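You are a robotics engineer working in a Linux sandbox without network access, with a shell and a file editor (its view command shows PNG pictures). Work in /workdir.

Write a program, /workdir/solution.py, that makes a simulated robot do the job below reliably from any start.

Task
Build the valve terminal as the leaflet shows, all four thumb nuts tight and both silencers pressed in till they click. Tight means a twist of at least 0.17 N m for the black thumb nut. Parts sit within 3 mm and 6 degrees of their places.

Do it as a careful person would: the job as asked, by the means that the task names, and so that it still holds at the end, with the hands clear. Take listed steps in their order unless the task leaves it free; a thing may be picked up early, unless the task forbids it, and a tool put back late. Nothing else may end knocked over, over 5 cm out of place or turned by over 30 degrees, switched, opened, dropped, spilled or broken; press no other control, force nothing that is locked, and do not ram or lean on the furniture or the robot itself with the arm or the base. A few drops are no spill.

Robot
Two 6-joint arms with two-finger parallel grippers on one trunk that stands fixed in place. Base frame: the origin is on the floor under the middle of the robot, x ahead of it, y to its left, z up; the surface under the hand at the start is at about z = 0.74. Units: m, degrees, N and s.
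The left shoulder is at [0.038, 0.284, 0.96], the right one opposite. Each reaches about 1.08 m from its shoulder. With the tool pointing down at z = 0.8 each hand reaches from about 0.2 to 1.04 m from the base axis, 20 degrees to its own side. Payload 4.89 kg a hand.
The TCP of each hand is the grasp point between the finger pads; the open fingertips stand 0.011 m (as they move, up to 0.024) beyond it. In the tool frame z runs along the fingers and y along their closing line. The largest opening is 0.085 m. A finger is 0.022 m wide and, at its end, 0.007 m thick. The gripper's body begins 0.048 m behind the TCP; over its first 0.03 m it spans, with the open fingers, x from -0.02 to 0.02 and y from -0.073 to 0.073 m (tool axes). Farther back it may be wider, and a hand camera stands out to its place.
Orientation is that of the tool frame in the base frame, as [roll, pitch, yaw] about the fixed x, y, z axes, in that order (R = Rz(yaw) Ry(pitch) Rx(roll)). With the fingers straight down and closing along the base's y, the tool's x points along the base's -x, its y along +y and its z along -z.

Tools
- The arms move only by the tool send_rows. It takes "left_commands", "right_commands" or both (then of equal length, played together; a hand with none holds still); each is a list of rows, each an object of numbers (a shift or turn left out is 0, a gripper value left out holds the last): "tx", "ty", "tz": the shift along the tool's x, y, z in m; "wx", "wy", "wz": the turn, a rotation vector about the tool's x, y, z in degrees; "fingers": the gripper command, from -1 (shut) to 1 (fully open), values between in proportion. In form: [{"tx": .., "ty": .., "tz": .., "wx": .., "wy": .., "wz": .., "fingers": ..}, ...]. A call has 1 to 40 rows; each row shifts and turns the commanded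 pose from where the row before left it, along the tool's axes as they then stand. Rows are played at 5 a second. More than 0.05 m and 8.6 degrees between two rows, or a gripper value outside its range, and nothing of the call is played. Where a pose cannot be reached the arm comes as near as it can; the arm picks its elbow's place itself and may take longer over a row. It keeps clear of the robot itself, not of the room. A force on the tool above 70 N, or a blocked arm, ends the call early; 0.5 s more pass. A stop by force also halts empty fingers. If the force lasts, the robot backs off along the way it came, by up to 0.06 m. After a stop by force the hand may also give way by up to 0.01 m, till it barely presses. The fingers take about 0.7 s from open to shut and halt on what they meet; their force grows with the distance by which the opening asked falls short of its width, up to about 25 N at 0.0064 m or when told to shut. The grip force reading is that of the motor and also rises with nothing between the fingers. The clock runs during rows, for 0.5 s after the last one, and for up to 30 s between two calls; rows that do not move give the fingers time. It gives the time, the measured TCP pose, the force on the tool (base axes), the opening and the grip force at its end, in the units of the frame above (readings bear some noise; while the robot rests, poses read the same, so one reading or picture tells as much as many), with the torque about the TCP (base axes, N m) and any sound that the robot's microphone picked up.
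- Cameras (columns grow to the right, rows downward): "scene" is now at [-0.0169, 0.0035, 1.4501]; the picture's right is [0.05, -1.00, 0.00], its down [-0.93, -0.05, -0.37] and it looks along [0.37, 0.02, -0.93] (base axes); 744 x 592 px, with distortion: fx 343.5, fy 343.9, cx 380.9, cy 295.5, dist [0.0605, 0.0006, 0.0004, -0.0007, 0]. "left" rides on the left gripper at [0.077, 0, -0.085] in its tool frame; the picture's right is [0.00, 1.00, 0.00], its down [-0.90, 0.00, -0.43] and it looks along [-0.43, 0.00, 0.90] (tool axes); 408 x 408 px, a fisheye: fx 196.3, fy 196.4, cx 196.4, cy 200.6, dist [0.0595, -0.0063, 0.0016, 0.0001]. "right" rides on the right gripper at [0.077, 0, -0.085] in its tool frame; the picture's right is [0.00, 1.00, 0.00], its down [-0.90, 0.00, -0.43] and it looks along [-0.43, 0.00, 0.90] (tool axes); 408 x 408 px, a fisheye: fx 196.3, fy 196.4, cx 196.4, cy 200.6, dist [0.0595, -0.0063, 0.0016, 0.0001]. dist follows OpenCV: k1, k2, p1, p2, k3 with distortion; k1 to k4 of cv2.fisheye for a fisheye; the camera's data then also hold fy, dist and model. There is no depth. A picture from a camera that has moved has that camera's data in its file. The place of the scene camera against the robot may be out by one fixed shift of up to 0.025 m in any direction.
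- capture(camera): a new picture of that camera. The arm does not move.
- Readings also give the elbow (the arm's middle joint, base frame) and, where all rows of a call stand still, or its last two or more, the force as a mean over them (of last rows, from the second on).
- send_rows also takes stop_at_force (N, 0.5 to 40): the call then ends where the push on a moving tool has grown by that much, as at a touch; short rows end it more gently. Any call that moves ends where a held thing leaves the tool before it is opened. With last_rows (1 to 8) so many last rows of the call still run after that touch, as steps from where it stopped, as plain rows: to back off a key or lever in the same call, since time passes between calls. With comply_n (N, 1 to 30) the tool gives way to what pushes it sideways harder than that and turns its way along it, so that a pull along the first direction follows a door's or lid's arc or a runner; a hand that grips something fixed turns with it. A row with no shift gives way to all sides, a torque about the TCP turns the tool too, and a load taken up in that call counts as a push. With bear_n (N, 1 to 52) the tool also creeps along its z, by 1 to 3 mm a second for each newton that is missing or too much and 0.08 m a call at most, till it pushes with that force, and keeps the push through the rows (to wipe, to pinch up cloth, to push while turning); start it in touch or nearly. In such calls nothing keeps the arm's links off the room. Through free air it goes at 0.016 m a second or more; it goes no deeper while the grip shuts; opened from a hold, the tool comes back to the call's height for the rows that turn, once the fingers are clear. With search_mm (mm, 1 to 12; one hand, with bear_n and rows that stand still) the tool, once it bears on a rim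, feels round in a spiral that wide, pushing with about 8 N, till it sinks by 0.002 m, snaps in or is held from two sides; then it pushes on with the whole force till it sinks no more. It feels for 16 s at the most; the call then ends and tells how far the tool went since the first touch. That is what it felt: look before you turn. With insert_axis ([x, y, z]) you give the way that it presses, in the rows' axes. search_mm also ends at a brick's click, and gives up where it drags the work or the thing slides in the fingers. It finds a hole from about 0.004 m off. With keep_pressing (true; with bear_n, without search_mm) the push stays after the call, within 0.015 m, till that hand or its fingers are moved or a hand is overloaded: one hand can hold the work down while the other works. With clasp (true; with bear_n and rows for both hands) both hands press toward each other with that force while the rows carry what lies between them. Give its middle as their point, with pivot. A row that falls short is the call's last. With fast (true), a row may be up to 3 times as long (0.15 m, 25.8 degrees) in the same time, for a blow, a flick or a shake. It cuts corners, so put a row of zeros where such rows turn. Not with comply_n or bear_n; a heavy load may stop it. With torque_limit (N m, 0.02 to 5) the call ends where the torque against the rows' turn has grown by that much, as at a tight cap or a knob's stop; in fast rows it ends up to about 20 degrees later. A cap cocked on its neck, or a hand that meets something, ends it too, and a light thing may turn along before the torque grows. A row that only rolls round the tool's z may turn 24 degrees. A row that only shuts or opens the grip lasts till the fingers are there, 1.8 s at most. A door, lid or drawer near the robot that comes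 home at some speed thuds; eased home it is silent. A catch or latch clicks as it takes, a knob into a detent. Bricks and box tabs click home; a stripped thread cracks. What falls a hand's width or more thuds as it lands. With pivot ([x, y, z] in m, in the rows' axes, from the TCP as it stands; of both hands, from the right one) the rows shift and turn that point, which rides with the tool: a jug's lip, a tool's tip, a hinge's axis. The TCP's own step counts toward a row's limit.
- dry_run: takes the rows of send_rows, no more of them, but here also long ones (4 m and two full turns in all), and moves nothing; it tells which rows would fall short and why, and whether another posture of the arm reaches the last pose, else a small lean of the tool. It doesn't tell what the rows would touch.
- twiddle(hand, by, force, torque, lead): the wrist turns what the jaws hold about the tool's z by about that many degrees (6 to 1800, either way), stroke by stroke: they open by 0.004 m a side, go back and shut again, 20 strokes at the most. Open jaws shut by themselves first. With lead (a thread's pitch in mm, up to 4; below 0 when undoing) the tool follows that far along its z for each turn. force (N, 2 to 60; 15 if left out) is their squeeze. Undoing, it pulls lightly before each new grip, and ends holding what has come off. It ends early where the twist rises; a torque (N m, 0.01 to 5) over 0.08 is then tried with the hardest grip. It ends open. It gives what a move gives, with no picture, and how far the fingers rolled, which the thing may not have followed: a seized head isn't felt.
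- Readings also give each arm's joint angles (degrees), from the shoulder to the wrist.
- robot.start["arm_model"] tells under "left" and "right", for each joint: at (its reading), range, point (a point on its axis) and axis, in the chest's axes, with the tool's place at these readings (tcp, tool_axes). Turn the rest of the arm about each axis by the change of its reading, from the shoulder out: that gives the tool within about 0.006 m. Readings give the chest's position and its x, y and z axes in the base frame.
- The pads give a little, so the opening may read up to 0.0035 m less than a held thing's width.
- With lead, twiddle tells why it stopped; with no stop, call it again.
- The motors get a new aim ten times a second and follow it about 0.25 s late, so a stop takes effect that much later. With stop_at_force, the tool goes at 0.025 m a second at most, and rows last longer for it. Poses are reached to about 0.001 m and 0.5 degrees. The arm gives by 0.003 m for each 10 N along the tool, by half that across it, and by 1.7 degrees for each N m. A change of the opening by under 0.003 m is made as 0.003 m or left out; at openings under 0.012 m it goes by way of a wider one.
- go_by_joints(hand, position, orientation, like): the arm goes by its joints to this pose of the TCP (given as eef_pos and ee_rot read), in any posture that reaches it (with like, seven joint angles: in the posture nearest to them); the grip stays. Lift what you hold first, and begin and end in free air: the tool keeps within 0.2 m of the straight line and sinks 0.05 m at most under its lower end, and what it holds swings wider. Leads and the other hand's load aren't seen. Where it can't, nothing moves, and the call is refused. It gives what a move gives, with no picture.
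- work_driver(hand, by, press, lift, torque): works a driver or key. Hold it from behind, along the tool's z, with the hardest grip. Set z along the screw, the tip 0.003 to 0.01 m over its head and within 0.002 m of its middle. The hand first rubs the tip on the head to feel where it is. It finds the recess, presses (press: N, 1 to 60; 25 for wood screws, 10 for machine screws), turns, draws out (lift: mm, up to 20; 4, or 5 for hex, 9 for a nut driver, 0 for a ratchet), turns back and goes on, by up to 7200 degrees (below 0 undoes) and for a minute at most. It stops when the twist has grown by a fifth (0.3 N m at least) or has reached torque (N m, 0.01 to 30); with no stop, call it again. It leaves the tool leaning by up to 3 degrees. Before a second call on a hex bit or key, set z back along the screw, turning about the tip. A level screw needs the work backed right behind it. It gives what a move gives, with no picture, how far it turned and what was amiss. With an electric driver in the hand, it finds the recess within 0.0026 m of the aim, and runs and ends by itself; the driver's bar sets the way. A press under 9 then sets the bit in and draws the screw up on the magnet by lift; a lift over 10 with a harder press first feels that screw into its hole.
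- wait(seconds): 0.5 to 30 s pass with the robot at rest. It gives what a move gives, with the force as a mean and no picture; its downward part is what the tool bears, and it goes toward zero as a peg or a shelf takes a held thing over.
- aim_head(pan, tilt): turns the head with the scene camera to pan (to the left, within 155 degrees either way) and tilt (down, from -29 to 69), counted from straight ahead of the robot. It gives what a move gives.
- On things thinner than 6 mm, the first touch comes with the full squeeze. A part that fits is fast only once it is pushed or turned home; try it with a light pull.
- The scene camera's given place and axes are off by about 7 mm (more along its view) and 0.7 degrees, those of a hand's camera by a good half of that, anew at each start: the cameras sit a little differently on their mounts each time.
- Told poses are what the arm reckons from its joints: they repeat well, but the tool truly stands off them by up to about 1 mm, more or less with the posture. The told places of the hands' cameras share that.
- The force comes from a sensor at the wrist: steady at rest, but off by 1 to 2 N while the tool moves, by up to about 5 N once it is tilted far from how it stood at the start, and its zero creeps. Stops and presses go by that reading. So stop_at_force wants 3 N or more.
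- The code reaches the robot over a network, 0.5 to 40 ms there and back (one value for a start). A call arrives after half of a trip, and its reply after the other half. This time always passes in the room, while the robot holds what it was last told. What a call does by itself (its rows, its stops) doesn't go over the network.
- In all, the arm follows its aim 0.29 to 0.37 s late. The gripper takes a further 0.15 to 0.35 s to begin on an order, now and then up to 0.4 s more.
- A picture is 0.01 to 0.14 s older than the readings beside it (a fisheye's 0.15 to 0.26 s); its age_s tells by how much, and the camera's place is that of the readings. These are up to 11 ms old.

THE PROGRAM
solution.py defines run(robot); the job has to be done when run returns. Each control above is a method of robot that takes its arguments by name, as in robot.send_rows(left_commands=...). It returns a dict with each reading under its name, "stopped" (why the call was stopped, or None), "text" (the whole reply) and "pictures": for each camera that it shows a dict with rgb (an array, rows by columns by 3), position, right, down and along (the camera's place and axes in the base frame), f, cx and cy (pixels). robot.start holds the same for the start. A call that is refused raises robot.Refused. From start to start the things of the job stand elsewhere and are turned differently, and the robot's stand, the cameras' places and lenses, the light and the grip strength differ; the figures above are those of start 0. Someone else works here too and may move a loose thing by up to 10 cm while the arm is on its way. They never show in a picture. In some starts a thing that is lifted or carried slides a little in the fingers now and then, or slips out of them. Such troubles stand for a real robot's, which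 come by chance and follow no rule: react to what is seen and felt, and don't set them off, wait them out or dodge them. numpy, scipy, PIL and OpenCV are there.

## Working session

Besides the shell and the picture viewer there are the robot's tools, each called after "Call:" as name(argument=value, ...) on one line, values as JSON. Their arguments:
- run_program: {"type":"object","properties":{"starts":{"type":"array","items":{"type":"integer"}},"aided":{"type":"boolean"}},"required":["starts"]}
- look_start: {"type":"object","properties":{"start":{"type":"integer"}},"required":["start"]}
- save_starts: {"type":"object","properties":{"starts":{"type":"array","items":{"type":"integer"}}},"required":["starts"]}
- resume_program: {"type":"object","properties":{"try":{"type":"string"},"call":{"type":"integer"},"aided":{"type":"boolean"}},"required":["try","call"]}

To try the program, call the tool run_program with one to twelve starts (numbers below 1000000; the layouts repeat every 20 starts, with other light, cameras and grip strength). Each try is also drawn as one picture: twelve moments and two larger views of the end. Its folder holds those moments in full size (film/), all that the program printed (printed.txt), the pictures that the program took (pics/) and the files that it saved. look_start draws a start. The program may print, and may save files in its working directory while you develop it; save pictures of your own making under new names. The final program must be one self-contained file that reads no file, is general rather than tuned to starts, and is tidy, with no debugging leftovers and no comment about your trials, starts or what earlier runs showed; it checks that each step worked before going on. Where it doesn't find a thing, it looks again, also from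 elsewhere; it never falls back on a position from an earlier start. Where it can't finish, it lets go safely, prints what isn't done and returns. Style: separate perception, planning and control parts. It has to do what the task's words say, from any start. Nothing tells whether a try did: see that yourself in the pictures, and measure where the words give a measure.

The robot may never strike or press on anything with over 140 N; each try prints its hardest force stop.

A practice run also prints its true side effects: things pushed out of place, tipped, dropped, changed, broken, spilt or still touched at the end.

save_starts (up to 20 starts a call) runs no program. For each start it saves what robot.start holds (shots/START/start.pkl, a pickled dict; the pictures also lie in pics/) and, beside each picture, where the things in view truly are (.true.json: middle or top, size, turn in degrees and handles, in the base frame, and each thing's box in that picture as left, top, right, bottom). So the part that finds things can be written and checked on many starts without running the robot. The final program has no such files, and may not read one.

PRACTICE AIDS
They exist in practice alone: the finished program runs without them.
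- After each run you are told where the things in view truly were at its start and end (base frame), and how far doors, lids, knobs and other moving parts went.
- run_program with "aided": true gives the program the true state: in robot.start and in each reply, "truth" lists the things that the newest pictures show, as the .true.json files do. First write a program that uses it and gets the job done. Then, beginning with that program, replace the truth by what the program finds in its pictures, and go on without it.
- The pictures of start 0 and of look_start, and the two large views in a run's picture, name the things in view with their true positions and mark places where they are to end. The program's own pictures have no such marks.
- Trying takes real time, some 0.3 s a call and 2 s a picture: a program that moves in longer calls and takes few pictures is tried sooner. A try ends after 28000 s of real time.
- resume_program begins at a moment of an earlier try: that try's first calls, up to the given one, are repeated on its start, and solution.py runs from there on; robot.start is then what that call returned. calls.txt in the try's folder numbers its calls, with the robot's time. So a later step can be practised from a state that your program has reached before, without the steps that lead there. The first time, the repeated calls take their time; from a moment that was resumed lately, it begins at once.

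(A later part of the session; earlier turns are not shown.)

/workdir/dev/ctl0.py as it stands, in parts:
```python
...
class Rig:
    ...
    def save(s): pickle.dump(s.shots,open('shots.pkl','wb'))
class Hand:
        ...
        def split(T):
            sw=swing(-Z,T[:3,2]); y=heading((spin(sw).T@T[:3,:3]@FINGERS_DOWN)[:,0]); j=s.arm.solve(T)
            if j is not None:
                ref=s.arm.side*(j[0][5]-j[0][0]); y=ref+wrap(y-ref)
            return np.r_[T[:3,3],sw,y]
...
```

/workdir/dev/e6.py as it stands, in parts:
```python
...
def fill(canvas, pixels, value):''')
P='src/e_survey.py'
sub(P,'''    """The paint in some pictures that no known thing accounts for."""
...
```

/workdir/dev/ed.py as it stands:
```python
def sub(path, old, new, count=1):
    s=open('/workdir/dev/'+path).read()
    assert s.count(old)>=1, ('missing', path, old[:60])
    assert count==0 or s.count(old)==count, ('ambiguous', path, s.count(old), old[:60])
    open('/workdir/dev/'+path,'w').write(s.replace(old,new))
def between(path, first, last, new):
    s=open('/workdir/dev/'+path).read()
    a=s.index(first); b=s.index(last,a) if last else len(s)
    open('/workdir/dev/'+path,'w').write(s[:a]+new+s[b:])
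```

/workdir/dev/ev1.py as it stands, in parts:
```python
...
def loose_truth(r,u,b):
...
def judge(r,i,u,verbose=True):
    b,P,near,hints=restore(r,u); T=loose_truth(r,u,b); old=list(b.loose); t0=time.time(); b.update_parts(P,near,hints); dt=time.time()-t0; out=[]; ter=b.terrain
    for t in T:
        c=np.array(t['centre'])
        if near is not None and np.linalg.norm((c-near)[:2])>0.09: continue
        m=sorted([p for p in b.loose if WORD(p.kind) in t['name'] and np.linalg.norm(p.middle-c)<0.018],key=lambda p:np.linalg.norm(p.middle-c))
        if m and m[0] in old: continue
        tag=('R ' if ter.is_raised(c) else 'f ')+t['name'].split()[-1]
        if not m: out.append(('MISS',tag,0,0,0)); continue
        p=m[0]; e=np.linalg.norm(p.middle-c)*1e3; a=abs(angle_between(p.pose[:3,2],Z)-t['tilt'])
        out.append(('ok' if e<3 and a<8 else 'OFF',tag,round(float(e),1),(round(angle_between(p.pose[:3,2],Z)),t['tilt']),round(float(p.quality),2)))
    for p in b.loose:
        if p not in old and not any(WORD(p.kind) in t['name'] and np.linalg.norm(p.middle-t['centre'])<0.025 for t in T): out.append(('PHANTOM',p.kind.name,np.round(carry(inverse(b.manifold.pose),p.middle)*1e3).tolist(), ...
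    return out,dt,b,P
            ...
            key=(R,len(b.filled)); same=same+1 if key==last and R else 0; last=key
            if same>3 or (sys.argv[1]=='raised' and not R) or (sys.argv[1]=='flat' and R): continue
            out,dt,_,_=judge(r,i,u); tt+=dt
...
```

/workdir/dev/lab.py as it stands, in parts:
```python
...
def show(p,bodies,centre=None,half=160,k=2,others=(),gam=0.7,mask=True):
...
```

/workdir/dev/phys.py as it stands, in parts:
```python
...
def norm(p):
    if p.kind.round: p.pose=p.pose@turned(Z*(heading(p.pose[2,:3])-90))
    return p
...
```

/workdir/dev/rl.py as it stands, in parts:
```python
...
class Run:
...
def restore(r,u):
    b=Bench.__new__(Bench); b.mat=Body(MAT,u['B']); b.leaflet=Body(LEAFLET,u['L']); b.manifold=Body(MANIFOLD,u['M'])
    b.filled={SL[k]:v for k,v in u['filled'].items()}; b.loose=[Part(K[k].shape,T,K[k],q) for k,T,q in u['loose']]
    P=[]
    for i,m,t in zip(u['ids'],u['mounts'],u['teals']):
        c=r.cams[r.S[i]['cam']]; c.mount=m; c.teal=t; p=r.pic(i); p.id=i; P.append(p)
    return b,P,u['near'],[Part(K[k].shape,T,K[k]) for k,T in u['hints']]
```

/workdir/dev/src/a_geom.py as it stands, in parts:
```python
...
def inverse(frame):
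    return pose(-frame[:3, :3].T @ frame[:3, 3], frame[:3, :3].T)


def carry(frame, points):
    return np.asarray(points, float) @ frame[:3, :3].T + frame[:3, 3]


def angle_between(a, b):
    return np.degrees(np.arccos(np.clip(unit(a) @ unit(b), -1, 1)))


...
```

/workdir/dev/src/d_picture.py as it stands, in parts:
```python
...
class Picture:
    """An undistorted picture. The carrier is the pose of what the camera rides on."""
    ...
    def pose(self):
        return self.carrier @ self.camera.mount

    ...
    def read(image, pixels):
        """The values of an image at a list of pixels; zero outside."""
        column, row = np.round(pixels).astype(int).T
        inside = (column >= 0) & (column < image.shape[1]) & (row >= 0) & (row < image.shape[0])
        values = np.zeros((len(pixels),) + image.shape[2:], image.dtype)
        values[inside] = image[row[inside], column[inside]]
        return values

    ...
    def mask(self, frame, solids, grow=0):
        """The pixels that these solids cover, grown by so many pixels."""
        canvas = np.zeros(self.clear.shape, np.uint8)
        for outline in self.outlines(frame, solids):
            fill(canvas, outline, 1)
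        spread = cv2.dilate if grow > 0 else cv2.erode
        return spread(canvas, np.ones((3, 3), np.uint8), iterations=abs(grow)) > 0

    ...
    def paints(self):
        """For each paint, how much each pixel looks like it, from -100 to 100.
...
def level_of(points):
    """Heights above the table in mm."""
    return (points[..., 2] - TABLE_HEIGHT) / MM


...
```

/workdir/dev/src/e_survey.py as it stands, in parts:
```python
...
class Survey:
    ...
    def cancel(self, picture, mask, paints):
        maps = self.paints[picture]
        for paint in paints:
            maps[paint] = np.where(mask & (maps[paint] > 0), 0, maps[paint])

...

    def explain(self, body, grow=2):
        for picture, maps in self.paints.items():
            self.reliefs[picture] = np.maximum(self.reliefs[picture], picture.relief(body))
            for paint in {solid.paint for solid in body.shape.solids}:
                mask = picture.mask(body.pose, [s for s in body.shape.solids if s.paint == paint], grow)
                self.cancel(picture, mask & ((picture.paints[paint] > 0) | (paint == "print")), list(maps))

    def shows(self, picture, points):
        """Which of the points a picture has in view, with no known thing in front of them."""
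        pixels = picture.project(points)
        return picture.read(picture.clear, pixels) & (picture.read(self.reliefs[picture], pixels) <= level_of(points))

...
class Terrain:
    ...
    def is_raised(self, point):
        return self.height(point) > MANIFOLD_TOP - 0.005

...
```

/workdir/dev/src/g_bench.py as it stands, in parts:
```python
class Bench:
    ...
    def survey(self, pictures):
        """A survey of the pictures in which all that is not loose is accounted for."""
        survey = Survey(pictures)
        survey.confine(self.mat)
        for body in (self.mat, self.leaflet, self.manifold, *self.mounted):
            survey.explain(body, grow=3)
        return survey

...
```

```bash
cd /workdir/dev; cat ../tmp/o1.txt ../tmp/o2.txt | cut -c1-330
```

```text
025_start21 130 3 near [('MISS', 'R coil', 0, 0, 0)]
025_start21 134 4 exam [('MISS', 'R coil', 0, 0, 0)]
025_start21 157 3 near [('MISS', 'R coil', 0, 0, 0)]
025_start21 160 3 near [('OFF', 'R coil', 10.7, (90, 180), 0.57)]
025_start21 189 3 near [('OFF', 'R nut', 12.0, (0, 90), 0.45)]
025_start21 191 2 exam [('OFF', 'R nut', 6.4, (22, 90), 0.44)]
025_start21 193 4 exam [('OFF', 'R nut', 6.7, (22, 90), 0.4)]
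025_start21 196 2 exam [('OFF', 'R nut', 8.6, (159, 90), 0.47)]
025_start21 198 4 exam [('OFF', 'R nut', 8.2, (26, 90), 0.34)]
025_start22 81 3 near [('MISS', 'R coil', 0, 0, 0)]
025_start22 84 3 near [('MISS', 'R coil', 0, 0, 0)]
025_start22 110 2 exam [('MISS', 'R nut', 0, 0, 0)]
025_start23 70 3 near [('MISS', 'R nut', 0, 0, 0)]
025_start23 73 3 near [('MISS', 'R nut', 0, 0, 0)]
025_start23 76 3 near [('MISS', 'R nut', 0, 0, 0)]
025_start23 97 18 sweep [('OFF', 'R nut', 3.8, (34, 90), 0.32)]
025_start23 110 3 near [('MISS', 'R nut', 0, 0, 0), ('MISS', 'R nut', 0, 0, 0), ('PHANTOM', 'coil', [26.0, -18.0, -2.0], 0, 0.22)]
025_start23 113 3 near [('MISS', 'R nut', 0, 0, 0)]
025_start23 116 3 near [('MISS', 'R nut', 0, 0, 0)]
025_start23 137 18 sweep [('OFF', 'R nut', 4.4, (0, 90), 0.3)]
025_start23 139 2 exam [('OFF', 'R nut', 3.1, (41, 90), 0.38), ('MISS', 'R nut', 0, 0, 0)]
025_start23 141 4 exam [('MISS', 'R nut', 0, 0, 0), ('MISS', 'R nut', 0, 0, 0)]
025_start23 144 2 exam [('MISS', 'R nut', 0, 0, 0)]
025_start23 146 4 exam [('OFF', 'R nut', 4.5, (59, 90), 0.43), ('MISS', 'R nut', 0, 0, 0)]
025_start23 149 2 exam [('MISS', 'R nut', 0, 0, 0)]
025_start23 151 4 exam [('OFF', 'R nut', 4.2, (46, 90), 0.46)]
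025_start23 242 3 near [('OFF', 'R nut', 6.5, (29, 150), 0.74)]
025_start23 244 2 exam [('OFF', 'R nut', 5.1, (27, 150), 0.71)]
025_start23 246 4 exam [('OFF', 'R nut', 5.5, (27, 150), 0.64)]
025_start23 249 2 exam [('OFF', 'R nut', 4.8, (27, 150), 0.74)]
[(('MISS', 'R', False), 11), (('MISS', 'R', True), 8), (('OFF', 'R', False), 5), (('OFF', 'R', True), 10), (('PHANTOM', 'c', False), 1), (('ok', 'R', False), 5), (('ok', 'R', True), 49)] 603
025_start27 128 3 near [('OFF', 'R nut', 4.8, (86, 90), 0.36)]
025_start30 116 3 near [('OFF', 'R coil', 15.9, (90, 90), 0.44)]
025_start30 118 2 exam [('MISS', 'R coil', 0, 0, 0)]
025_start30 120 4 exam [('MISS', 'R coil', 0, 0, 0)]
025_start30 148 2 exam [('OFF', 'R coil', 17.2, (90, 101), 0.46)]
025_start30 150 4 exam [('OFF', 'R coil', 1.3, (155, 101), 0.36)]
025_start30 168 3 near [('OFF', 'R nut', 4.9, (15, 136), 0.74)]
025_start30 170 2 exam [('OFF', 'R nut', 5.0, (41, 136), 0.77)]
025_start30 172 4 exam [('OFF', 'R nut', 5.0, (42, 136), 0.72)]
025_start30 175 2 exam [('OFF', 'R nut', 4.8, (41, 136), 0.63)]
025_start30 177 4 exam [('OFF', 'R nut', 4.9, (42, 136), 0.56)]
025_start30 180 2 exam [('OFF', 'R nut', 4.7, (42, 136), 0.72)]
025_start30 182 4 exam [('OFF', 'R nut', 5.1, (43, 136), 0.76)]
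[(('MISS', 'R', False), 8), (('MISS', 'R', True), 2), (('OFF', 'R', False), 3), (('OFF', 'R', True), 8), (('ok', 'R', False), 6), (('ok', 'R', True), 28)] 358
```

```bash
cd /workdir/dev; cat > z3.py <<'EOF'
exec(open('ev1.py').read().split("if __name__")[0])
from PIL import Image
rows=[]
for a in sys.argv[1:]:
    name,i=a.split(':'); r=Run(name); u=r.S[int(i)]['updates'][-1]; b,P,near,h=restore(r,u); ter=b.terrain
    t=min([t for t in loose_truth(r,u,b) if ter.is_raised(np.array(t['centre']))],key=lambda t:np.linalg.norm((t['centre']-near)[:2])); c=np.array(t['centre']); s=b.survey(P); row=[]
    print(a,t['name'],np.round(carry(inverse(b.manifold.pose),c)*1e3),t['tilt'])
    for p in (P*4)[:4]:
        im=show(p,[],c,half=40,k=2.5,gam=0.6,mask=False); q=Picture.__new__(Picture); q.__dict__.update(p.__dict__); m=s.paints[p]['black'].astype(float)
        q.rgb=np.stack([(-m).clip(0)*2.5,m.clip(0)*2.5,(s.reliefs[p]>level_of(c))*120.],-1).astype('f4'); row+=[im,show(q,[],c,half=40,k=2.5,gam=1,mask=False)]
    rows.append(np.hstack(row))
Image.fromarray(np.vstack(rows)).save('../tmp/a.png')
EOF
python z3.py 025_start21:193 025_start23:73 025_start23:141 025_start21:134 025_start22:84 025_start30:120
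```

```text
025_start21:193 black thumb nut [-79. -20.  14.] 90
025_start23:73 black thumb nut [ 25. -46.  14.] 90
025_start23:141 black thumb nut [ 21. -22.  14.] 90
025_start21:134 solenoid coil [-20.  -7.  57.] 90
025_start22:84 solenoid coil [ 36. -17.  32.] 9
025_start30:120 solenoid coil [-71. -20.  57.] 90
```

View /workdir/tmp/a.png

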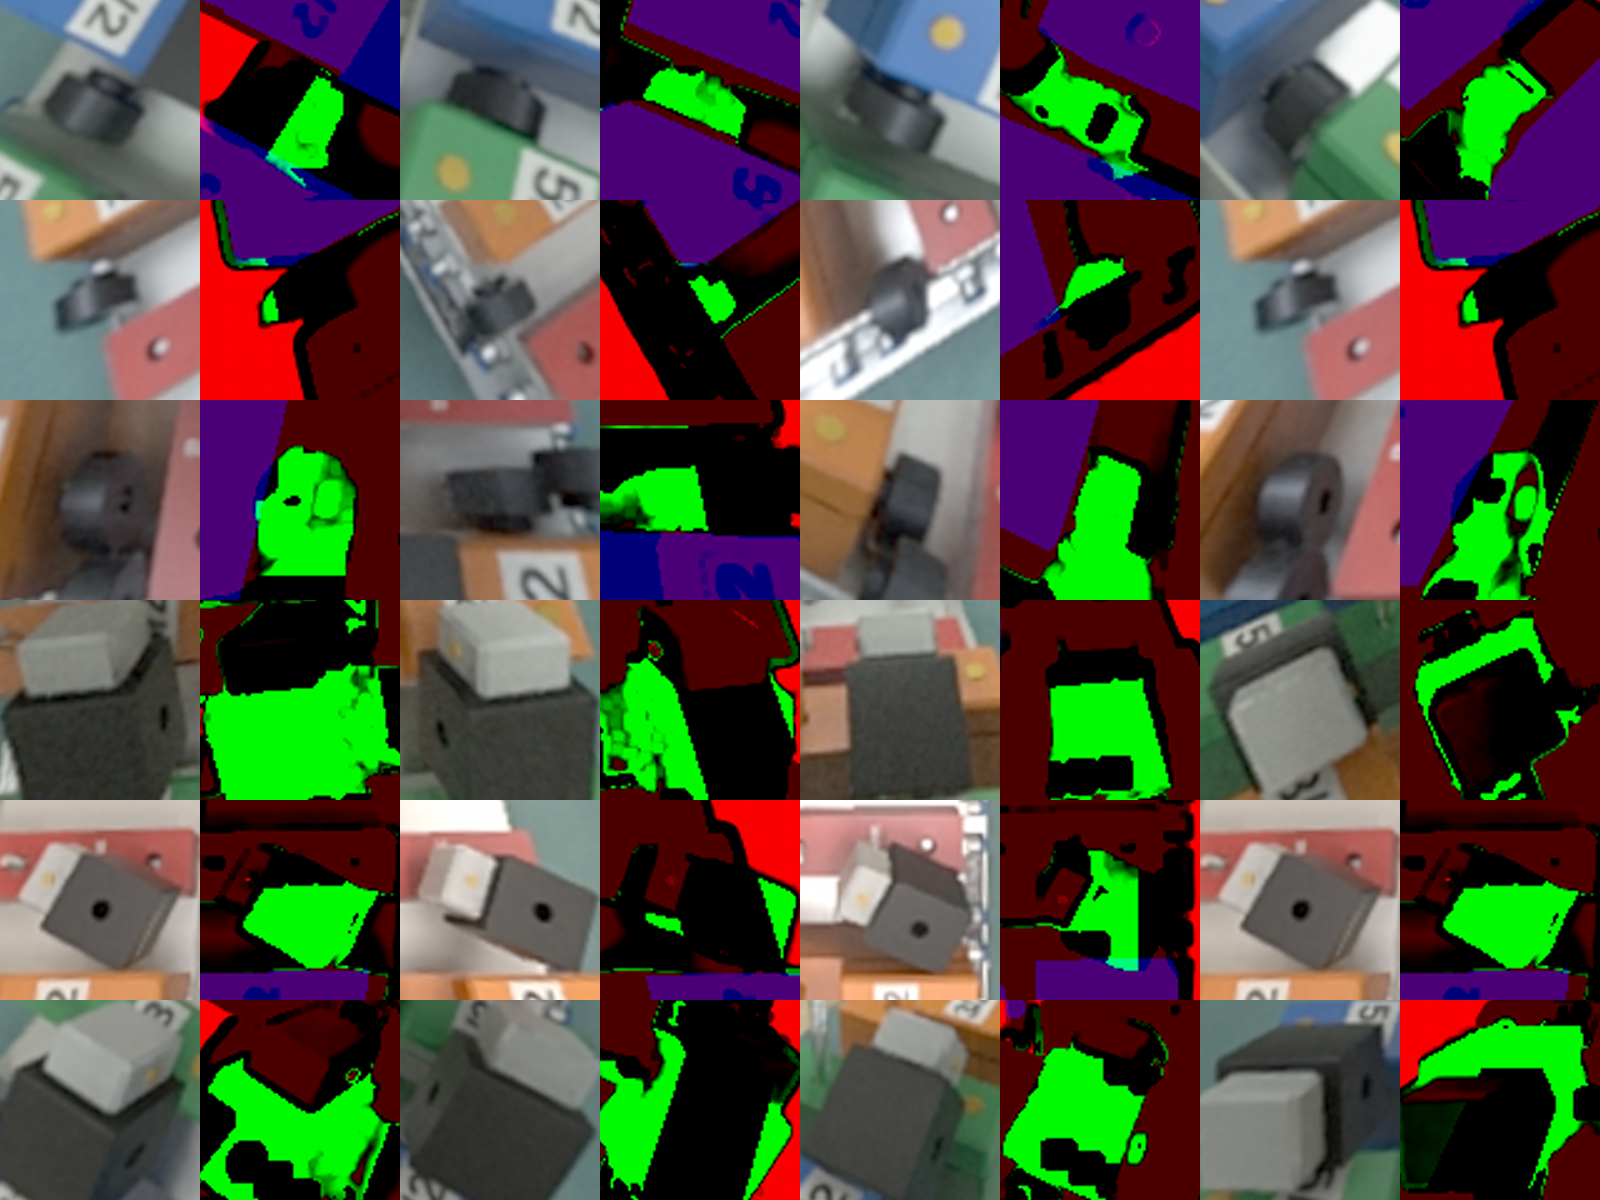

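```bash
cd /workdir/dev; cat > e7.py <<'EOF'
from ed import *
P='src/e_survey.py'
between(P,"    def explain(self","    def shows(",'''    def explain(self, body, grow=2):
        for picture, maps in self.paints.items():
            relief = self.reliefs[picture] = np.maximum(self.reliefs[picture], picture.relief(body))
            for paint in {solid.paint for solid in body.shape.solids}:
                solids = [solid for solid in body.shape.solids if solid.paint == paint]
                top = max(level_of(carry(body.pose, solid.corners)).max() for solid in solids)
                shown = relief <= top if paint == "print" else picture.paints[paint] > 0
                self.cancel(picture, picture.mask(body.pose, solids, grow) & shown, list(maps))

''')
sub('ev1.py',"out.append(('ok' if e<3 and a<8 else 'OFF'","out.append(('ok' if e<3 and a<8 or ('nut' in tag and 3.5<e<6.5 and abs(180-angle_between(p.pose[:3,2],Z)-t['tilt'])<8) else 'OFF'")
sub('ev1.py',"if same>3 or","if same>3 or (near is None and sys.argv[1]=='raised') or")
EOF
python e7.py; cat > evr.sh <<'EOF'
export OMP_NUM_THREADS=1; (python ev1.py raised 025_start21 025_start22 025_start30 > ../tmp/o1.txt 2>&1 & python ev1.py raised 025_start27 025_start23 025_start28 > ../tmp/o2.txt 2>&1; wait); cat ../tmp/o1.txt ../tmp/o2.txt | sed 's/025_start//; s/, 0, 0, 0//g' | tr -d "'" | cut -c1-250
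EOF
bash evr.sh
```

```text
21 130 3 near [(MISS, R coil)]
21 134 4 exam [(MISS, R coil)]
21 157 3 near [(MISS, R coil)]
21 160 3 near [(OFF, R coil, 10.7, (90, 180), 0.57)]
21 189 3 near [(OFF, R nut, 4.9, (25, 90), 0.39)]
21 191 2 exam [(MISS, R nut)]
21 193 4 exam [(OFF, R nut, 6.7, (22, 90), 0.47)]
21 196 2 exam [(OFF, R nut, 6.4, (18, 90), 0.55)]
30 116 3 near [(MISS, R coil)]
30 118 2 exam [(MISS, R coil)]
30 120 4 exam [(MISS, R coil)]
30 150 4 exam [(MISS, R coil)]
30 168 3 near [(OFF, R nut, 4.9, (15, 136), 0.75)]
[((MISS, R, False), 5), ((MISS, R, True), 5), ((OFF, R, False), 3), ((OFF, R, True), 2), ((ok, R, False), 9), ((ok, R, True), 44)] 452
27 74 2 exam [(MISS, R nut)]
23 76 3 near [(MISS, R nut)]
23 110 3 near [(MISS, R nut), (MISS, R nut)]
23 113 3 near [(MISS, R nut)]
23 116 3 near [(OFF, R nut, 4.5, (51, 90), 0.31)]
23 139 2 exam [(OFF, R nut, 3.5, (65, 90), 0.6), (MISS, R nut)]
23 141 4 exam [(MISS, R nut), (MISS, R nut)]
23 144 2 exam [(OFF, R nut, 9.7, (20, 90), 0.46), (OFF, R nut, 17.0, (20, 90), 0.46)]
23 146 4 exam [(OFF, R nut, 2.9, (66, 90), 0.65), (MISS, R nut)]
23 149 2 exam [(OFF, R nut, 6.0, (16, 90), 0.57), (MISS, R nut)]
23 151 4 exam [(OFF, R nut, 4.8, (24, 90), 0.51)]
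23 242 3 near [(OFF, R nut, 6.5, (29, 150), 0.74)]
[((MISS, R, False), 6), ((MISS, R, True), 6), ((OFF, R, False), 2), ((OFF, R, True), 6), ((ok, R, False), 7), ((ok, R, True), 42)] 413
```

```bash
cd /workdir/dev; wc -l src/*; ls; nproc; ls ../tmp | head -50
```

```text
   111 src/a_geom.py
   123 src/b_shapes.py
   154 src/c_things.py
   206 src/d_picture.py
   256 src/e_survey.py
    50 src/f_fixtures.py
   162 src/g_bench.py
    70 src/k_arm.py
    91 src/l_space.py
   206 src/m_grasps.py
   160 src/p_hand.py
   517 src/q_job.py
  2106 total
base0.py
build.py
cal.pkl
cal5r.pkl
cam.py
ctl0.py
devlog.py
drop1.py
drop2.py
drop3.py
drop4.py
dropper.py
e1.py
e2.py
e3.py
e4.py
e5.py
e6.py
e7.py
ed.py
eng0.py
ev1.py
evr.sh
ex1.py
ex2.py
ex3.py
ex4.py
ex5.py
ex6.py
ex7.py
ex8.py
ex9.py
fake.py
lab.py
m1.py
m2.py
m3.py
m4.py
m5.py
m6.py
m7.py
per0.py
phys.py
q1.py
rl.py
smoke.py
src
t1.py
t2.py
t3.py
t4.py
t_ik.py
u1.py
u2.py
u3.py
u4.py
u5.py
u6.py
u7.py
u8.py
u9.py
v1.py
v2.py
viz.py
w1.py
x1.py
x2.py
y1.py
y2.py
y3.py
y4.py
y5.py
z1.py
z2.py
z3.py
2
a.png
a0.png
a1.png
a2.png
a3.png
a4.png
a5.png
all_scene.png
b.png
bad1.pkl
bad2.pkl
cal0.pkl
cal10.pkl
cal11.pkl
cal12.pkl
cal14.pkl
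cal15.pkl
cal18.pkl
cal19.pkl
cal3.pkl
cal4.pkl
cal6.pkl
cal9.pkl
col.pkl
col.png
d1.txt
d2.txt
d41.txt
d42.txt
data.pkl
drops0.pkl
drops1.pkl
drops2.pkl
e1.txt
e2.txt
found0.pkl
found10.pkl
found11.pkl
found12.pkl
found14.pkl
found15.pkl
found18.pkl
found19.pkl
found3.pkl
found4.pkl
found6.pkl
found9.pkl
hand.png
inhand.png
leaf.png
```

```bash
cd /workdir/dev; cat src/a_geom.py src/b_shapes.py src/c_things.py
```

```text
"""Builds the valve terminal as its leaflet shows.

Perception fits models of the mat, the manifold and the parts to the pictures of the head and hand cameras.
Planning finds grasps, places where a part can be turned over or handed on, and ways round the obstacles.
Control carries the steps out by touch, checks each of them, and looks and plans again after a setback.
"""
import collections
import contextlib
import copy
import functools
import itertools
from dataclasses import dataclass, replace

import cv2
import numpy as np
from scipy import ndimage
from scipy.spatial.transform import Rotation

# =====================================================================================
# Geometry.  Lengths are in metres, angles in degrees, poses are 4 x 4 matrices.
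# =====================================================================================

MM = 0.001
X, Y, Z = np.eye(3)
HANDS = ("left", "right")


def unit(v):
    return v / (np.linalg.norm(v, axis=-1, keepdims=True) + 1e-12)


def pose(position=(0, 0, 0), rotation=np.eye(3)):
    result = np.eye(4)
    result[:3, :3], result[:3, 3] = rotation, position
    return result


def spin(vector):
    """The rotation matrix of a rotation vector."""
    return cv2.Rodrigues(np.radians(np.asarray(vector, float)))[0]


def spin_of(rotation):
    return Rotation.from_matrix(rotation).as_rotvec(degrees=True)


def turned(vector):
    return pose(rotation=spin(vector))


def shifted(frame, by):
    return pose(frame[:3, 3] + by, frame[:3, :3])


def raised(frame, height):
    """The pose moved up to that height, if it is lower."""
    return shifted(frame, Z * max(0, height - frame[2, 3]))


def inverse(frame):
    return pose(-frame[:3, :3].T @ frame[:3, 3], frame[:3, :3].T)


def carry(frame, points):
    return np.asarray(points, float) @ frame[:3, :3].T + frame[:3, 3]


def angle_between(a, b):
    return np.degrees(np.arccos(np.clip(unit(a) @ unit(b), -1, 1)))


def swing(a, b):
    """The rotation vector of the shortest turn from direction a to direction b."""
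    axis = np.cross(a, b)
    return unit(axis if np.linalg.norm(axis) > 1e-9 else np.cross(a, (0, 1, 0.01))) * angle_between(a, b)


def heading(vector):
    return np.degrees(np.arctan2(vector[1], vector[0]))


def wrap(angle):
    return (angle + 180) % 360 - 180


def gap(a, b):
    """Distance and angle between two poses."""
    return np.linalg.norm(a[:3, 3] - b[:3, 3]), np.linalg.norm(spin_of(a[:3, :3].T @ b[:3, :3]))


def alike(a, b, distance, angle):
    """Whether two poses differ by less than that distance and that angle."""
    return all(np.less(gap(a, b), (distance, angle)))


FINGERS_DOWN = np.diag([-1.0, 1.0, -1.0])


def pointing_down(position, yaw=0.0, lean=0.0):
    """A tool pose. At yaw 0 the camera is on the robot's side; a positive lean raises it."""
    return pose(position, spin(Z * yaw) @ spin(Y * lean) @ FINGERS_DOWN)


def backed(tool, distance):
    """A tool pose drawn back along its fingers."""
    return shifted(tool, -tool[:3, 2] * distance)


def lean_of(tool):
    return angle_between(tool[:3, 2], -Z)

class Solid:
    """A convex prism between two outlines (in mm), and points along its edges.

    A smooth solid is round: its side edges show only as its outline.  A mark is a patch of
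    paint on the solid listed before it.  Only the edges of sharp solids are looked for."""

    def __init__(self, low, high, paint=None, smooth=False, mark=False, sharp=True):
        low, high = np.array(low, float) * MM, np.array(high, float) * MM
        self.paint, self.mark, self.sharp, self.corners = paint, mark, sharp, np.vstack([low, high])
        self.middle = self.corners.mean(axis=0)
        low_next, high_next = np.roll(low, -1, axis=0), np.roll(high, -1, axis=0)
        sides = unit(np.cross(low_next - low, high - low))
        sides *= np.sign(np.sum(sides * (low - self.middle), axis=1))[:, None]
        lid = unit(np.cross(high[1] - high[0], high[2] - high[0]))
        lid *= np.sign(lid @ (high[0] - self.middle))
        self.lid, self.normals = lid, np.vstack([sides, lid, -lid])
        self.offsets = (self.corners @ self.normals.T).max(axis=0)
        edges = [(a, b, lid if mark else side, lid, False) for a, b, side in zip(high, high_next, sides)]
        if not mark:
            edges += [(a, b, side, -lid, False) for a, b, side in zip(low, low_next, sides)]
            edges += [(*edge, smooth) for edge in zip(low, high, np.roll(sides, 1, axis=0), sides)]
        counts = [int(np.clip(np.linalg.norm(b - a) / (1.5 * MM), 1, 60)) for a, b, *_ in edges]
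        start, end, one, other, self.smooth = (np.repeat(column, counts, axis=0) for column in zip(*edges))
        along = np.concatenate([(np.arange(count) + 0.5) / count for count in counts])
        self.points, self.tangents = start + along[:, None] * (end - start), unit(end - start)
        self.faces = np.stack([one, other])

    def moved(self, shift):
        other = copy.copy(self)
        other.corners, other.middle, other.points = self.corners + shift, self.middle + shift, self.points + shift
        other.offsets = self.offsets + self.normals @ shift
        return other

    def blocks(self, eye, points):
        """Which of the points this solid hides from the eye."""
        closing = (points - eye) @ self.normals.T
        cuts = (self.offsets - self.normals @ eye) / np.where(closing == 0, 1e-12, closing)
        enter = np.where(closing < 0, cuts, -np.inf).max(axis=1)
        return (enter < np.where(closing >= 0, cuts, np.inf).min(axis=1)) & (enter > 0) & (enter < 0.995)


def box(x, y, z, paint=None, **options):
    outline = [(x[0], y[0]), (x[1], y[0]), (x[1], y[1]), (x[0], y[1])]
    return Solid([(*p, z[0]) for p in outline], [(*p, z[1]) for p in outline], paint, **options)


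def cylinder(x, y, radius, z, paint=None, top_radius=None, **options):
    angles = np.linspace(0, 2 * np.pi, 24 if radius > 5 else 16, endpoint=False)
    ring = lambda r, height: [(x + r * np.cos(a), y + r * np.sin(a), height) for a in angles]
    return Solid(ring(radius, z[0]), ring(top_radius or radius, z[1]), paint, smooth=True, **options)


def slab(x, outline, paint=None):
    """A prism along x with an outline in y and z."""
    return Solid([(x[0], *p) for p in outline], [(x[1], *p) for p in outline], paint)


def spot(x, y, z, radius, paint, facing=1):
    return cylinder(x, y, radius, (z, z + 0.02 * facing), paint, mark=True)


def patch(x, y, z, paint):
    return box(x, y, (z, z + 0.02), paint, mark=True)


class Shape:
    """A rigid thing made of solids."""

    def __init__(self, *solids):
        self.solids = solids
        self.hull = [solid for solid in solids if not solid.mark]
        self.corners = np.vstack([solid.corners for solid in self.hull])
        self.low, self.high = self.corners.min(axis=0), self.corners.max(axis=0)
        self.middle = (self.low + self.high) / 2
        self.normals = np.vstack([solid.normals for solid in self.hull])
        self.offsets = np.concatenate([solid.offsets for solid in self.hull])
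        self.firsts = np.cumsum([0] + [len(solid.offsets) for solid in self.hull[:-1]])
        self.skin = np.vstack([self.corners] + [s.points[::max(2, len(s.points) // 150)] for s in self.hull])

    def distance(self, points, limit):
        """How near the nearest of the points comes (negative inside), at most limit."""
        points = points[np.all((points > self.low - limit) & (points < self.high + limit), axis=1)]
        if not len(points):
            return limit
        heights = self.normals @ points.T - self.offsets[:, None]
        return min(limit, np.maximum.reduceat(heights, self.firsts, axis=0).min())


@dataclass(eq=False)
class Body:
    """A shape at a pose."""
    shape: Shape
    pose: np.ndarray

    @property
    def middle(self):
        return carry(self.pose, self.shape.middle)

    def moved(self, shift, turn=(0, 0, 0)):
        """The body shifted, and turned about its middle."""
        middle = self.middle
        return replace(self, pose=pose(middle + shift, spin(turn)) @ shifted(self.pose, -middle))

    def hides(self, eye, points):
        """Which of the points this body hides from the eye."""
        into = inverse(self.pose)
        eye, points = carry(into, eye), carry(into, np.atleast_2d(points))
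        return np.any([solid.blocks(eye, points) for solid in self.shape.hull], axis=0)

    def clearance(self, point):
        """How far a point lies outside the body."""
        return self.shape.distance(carry(inverse(self.pose), [point]), 1)

    def distance(self, other, limit):
        """The gap to another body (negative where they overlap), at most limit."""
        into = inverse(self.pose) @ other.pose
        corners = carry(into, other.shape.corners)
        if np.any((corners.min(axis=0) > self.shape.high + limit) | (corners.max(axis=0) < self.shape.low - limit)):
            return limit
        return min(self.shape.distance(carry(into, other.shape.skin), limit),
                   other.shape.distance(carry(inverse(into), self.shape.skin), limit))


# =====================================================================================
# The things of the job, and the hand.  Shapes are given in mm.
# =====================================================================================

TABLE_HEIGHT = 0.74
MAT_TOP = TABLE_HEIGHT + 0.012
MANIFOLD_TOP = MAT_TOP + 0.0374
STATIONS = (-104, -52, 0, 52)
STUD_Y = 24
PORTS = ((109.7, 25), (109.7, -25))


def fingertip(width):
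    """How far the fingertips stand beyond the TCP at an opening; they move on an arc."""
    return np.sqrt(0.0572 ** 2 - (width / 2 - 0.0052) ** 2) - 0.0325


@functools.lru_cache(maxsize=None)
def hand_shape(width_mm):
    """The gripper, its camera and the wrist in the tool frame."""
    tip, pad = fingertip(width_mm * MM) / MM, width_mm / 2
    links = (((-11, 11), [(pad, tip), (pad + 7.5, tip), (pad + 13, tip - 16), (pad + 13, tip - 38), (pad, tip - 38)]),
             ((-14, 14), [(pad + 3, tip - 39), (pad + 14, tip - 38), (pad + 31, tip - 45), (pad + 3, tip - 53)]),
             ((-20, 20), [(pad + 2, tip - 42), (pad + 13, tip - 45), (19, -84), (7, -84)]),
             ((-14, 14), [(pad + 15, tip - 48), (pad + 31, tip - 45), (69, -68), (66, -90), (20, -90)]))
    fingers = [slab(x, [(side * y, z) for y, z in outline]) for x, outline in links for side in (1, -1)]
    return Shape(*fingers, box((-20, 20), (-42, 42), (-97, -52)), box((-57, 38), (-38, 38), (-115, -76)),
                 cylinder(0, 0, 44, (-200, -97)), box((38, 100), (-17, 17), (-116, -78)))


CAMERA_MOUNT = pose((0.077, 0, -0.0843), spin(Y * -25.5) @ spin(Z * 90))
ARM_COLUMN = Shape(cylinder(0, 0, 85, (-260, 140)))
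UPPER_ARM = Shape(cylinder(0, 0, 60, (-70, 480)))
PARKED_ARM = Shape(box((-450, 100), (-130, 130), (-60, 300)))

TABLE = Shape(box((-800, 800), (-190, 490), (-70, -12)))
WALL = Shape(box((-1500, 1500), (490, 600), (-12, 1500)))
NEIGHBOURS = [Shape(box(x, (100, 490), (-12, 290))) for x in ((-1200, -730), (730, 1200))]
WORK_AREA = box((-570, 570), (-168, 440), (-13, -12))
MAT = Shape(box((-400, 400), (-160, 160), (-12, 0), "teal"),
            box((-106, 66), (-155, -137), (0, 0.02), "grey", mark=True, sharp=False),
            *(cylinder(310, y, 10.5, (0, 18), "print", sharp=False) for y in (40, 100)))
LEAFLET = Shape(slab((-210, 210), [(-96, 0), (96, 0), (39, 265)], "print"))
MANIFOLD = Shape(
    box((-145, 145), (-66, 66), (-38, -30), "grey"),
    box((-130, 130), (-46, 46), (-30, 0), "grey"),
    *(spot(x, y, 0, 3.8, "black") for x in STATIONS for y in (-16, -4, 8)),
    box((-122, 70), (-64, -46), (-30, -9), "print", sharp=False),
    *(cylinder(x, STUD_Y, 2.8, (0, 27 if x > 0 else 71), "grey") for x in STATIONS),
    *(cylinder(x, -30, 2.5, (0, 10), "grey") for x in STATIONS),
    *(solid for x, y in PORTS for solid in (cylinder(x, y, 7.5, (0, 18), "grey"), spot(x, y, 18, 4.2, "black"))))


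def valve_shape(paint):
    return Shape(box((-13, 13), (-45, 45), (0, 30), paint), spot(0, STUD_Y, 30, 3.2, "black"),
                 box((-12, 12), (-44, 8), (30, 44), paint), patch((-11, 11), (-21.5, -5.5), 44, "grey"),
                 spot(0, -34.4, 44.5, 3.5, "yellow"))


PLATE = Shape(box((-13, 13), (-45, 45), (0, 16), "red"),
              *(spot(0, y, z, 3.2, "black", facing) for y in (STUD_Y, -30) for z, facing in ((16, 1), (0, -1))),
              patch((-9.5, 9.5), (-10, -6), 16, "lettering"))
COIL = Shape(box((-14, 14), (-16, 16), (0, 30), "black"),
             spot(0, 0, 30, 3.2, "black"), spot(0, 0, 0, 3.2, "black", facing=-1),
             box((-11, 11), (16, 30), (5, 25), "grey"), spot(0, 23.5, 25.5, 2.2, "yellow"))
NUT = Shape(cylinder(0, 0, 7, (0, 5), "black"), spot(0, 0, 0, 3.2, "black", facing=-1),
            cylinder(0, 0, 12.5, (5, 15), "black"), spot(0, 0, 15, 3.2, "black"))
SILENCER = Shape(cylinder(0, 0, 4, (0, 16), "grey"), cylinder(0, 0, 9, (16, 52), "grey"),
                 cylinder(0, 0, 9, (52, 55), "grey", top_radius=7))


@dataclass(eq=False)
class Kind:
    """A kind of part. In its own frame z is up when it is mounted."""
    name: str
    shape: Shape
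    pinches: tuple  # closing axis, width, spot between the pads, and how far past it the fingertips may go
    edges: tuple  # closing axis, width, and the x, y and z of further spots that will do at a pinch
    stands: tuple  # the directions that may point up when it is set down on the mat
    round: bool = False
    twins: tuple = ()  # axes of half turns that leave its outline the same
    slants: tuple = ()  # tilts at which it may lean on an edge while its outline hardly shows it
    slot_lean: float = 1  # how far the hand may lean while mounting it

    @property
    def paint(self):
        return self.shape.solids[0].paint

    @property
    def rests(self):
        """The directions that may point up when it is found on a flat surface."""
        return (Z, X, -Z) if self.round else (Z, X, -X, Y, -Y, -Z)


UPRIGHT, ON_END, ON_SIDE = ((0, 0, 1),), ((0, 1, 0), (0, -1, 0)), ((1, 0, 0), (-1, 0, 0))
ALONG = (-40, -20, 0, 20, 40)
VALVES = [Kind(f"{paint} valve", valve_shape(paint), stands=UPRIGHT + ON_END + ON_SIDE,
               pinches=((X, 26, (0, 0, 20), (10, 5, 0)), (X, 26, (0, -16, 22), (10, 5)), (X, 26, (0, 16, 16), (8, 4)),
                        (Z, 44, (0, -10, 22), (9, 4, 1, -2, -5, -8))),
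               edges=((X, 26, [0], ALONG, (5, 25)), (X, 24, [0], (-39, -18, 3), [39]), (Y, 52, [0], [-18], [37]),
                      (Z, 44, (-7, 7), (-39, -18, 3), [22]), (Z, 30, (-8, 8), (22, 40), [15])))
          for paint in ("blue", "green", "orange")]
RED_PLATE = Kind("red plate", PLATE, stands=UPRIGHT + ON_END + ON_SIDE, twins=(X, Y, Z),
                 pinches=(*((X, 26, (0, y, 9), (5, 3, 1, -1.5, -5)) for y in (0, -16, 16)),
                          (Z, 16, (0, 0, 8), (9, 4, 1, -2, -5))),
                 edges=((X, 26, [0], ALONG, (4, 12)), (Z, 16, (-8, 8), ALONG, [8])))
SOLENOID = Kind("coil", COIL, stands=UPRIGHT + ON_END[:1] + ON_SIDE, twins=(Y,),
                pinches=((X, 28, (0, 0, 18), (8, 4, 0)), (Y, 46, (0, 7, 15), (8, 4, 0, -3, -6)),
                         (Z, 30, (0, 0, 15), (8, 4, 0, -3, -6))),
                edges=((X, 28, [0], (-11, 11), (5, 25)), (Z, 30, (-9, 9), (-11, 11), [15]),
                       (Y, 46, (-6, 6), [7], (10, 20)), (X, 22, [0], [25], (10, 20)), (Z, 20, (-6, 6), [25], [15])))
THUMB_NUT = Kind("thumb nut", NUT, stands=UPRIGHT + ON_END, round=True, slants=(28, 55, 125, 152),
                 pinches=((X, 25, (0, 0, 10), (6, 3, 0.5, -1.5)), (X, 25, (0, 0, 15), (9, 6, 4)),
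                          (Z, 15, (0, 0, 7.5), (6, 3, -1)), (X, 25, (0, 0, 0), (9, 7.5, 6))),
                 edges=((X, 25, [0], [0], (8, 12)), (Z, 15, [0], (-3, 3), [7.5]), (X, 14, [0], [0], [2.5])))
MUFFLER = Kind("silencer", SILENCER, stands=ON_END, round=True, slot_lean=62,
               pinches=((X, 18, (0, 0, 38), (6, 3, 1, -1)), (Z, 55, (0, 0, 27.5), (6, 3))),
               edges=((X, 18, [0], [0], (20, 34, 48)), (Z, 55, [0], [0], [27.5]), (X, 8, [0], [0], [4])))
KINDS = (*VALVES, RED_PLATE, SOLENOID, THUMB_NUT, MUFFLER)


@dataclass(eq=False)
class Part(Body):
    kind: Kind = None
    quality: float = 0.0


@dataclass(eq=False)
class Slot:
    """A part's place on the manifold, in mm.

    The part meets its stud or port at the height entry above that place, and stays at the
    height rest until it is screwed or pressed home."""
    name: str
    kind: Kind
    place: tuple
    entry: float
    rest: float = 0.0

    @property
    def foot(self):
        """Where the axis of the stud or port meets the part's underside, in m."""
        x, y, z = self.place
        return np.array([x, y or STUD_Y, z]) * MM


LEAFLET_STEPS = (
    *(Slot(valve.name, valve, (x, 0, 0), 71 * MM) for valve, x in zip(VALVES, STATIONS)),
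    Slot("red plate", RED_PLATE, (STATIONS[3], 0, 0), 27 * MM),
    *(Slot(f"coil on the {valve.name}", SOLENOID, (x, STUD_Y, 30), 41 * MM) for valve, x in zip(VALVES, STATIONS)),
    Slot("thumb nut on the red plate", THUMB_NUT, (STATIONS[3], STUD_Y, 16), 11 * MM, 5.7 * MM),
    *(Slot(f"thumb nut on the {valve.name}", THUMB_NUT, (x, STUD_Y, 60), 11 * MM, 5.7 * MM)
      for valve, x in zip(VALVES, STATIONS)),
    *(Slot(f"silencer {number}", MUFFLER, (*port, 2), 16 * MM, 2.7 * MM) for number, port in enumerate(PORTS, 1)))
```

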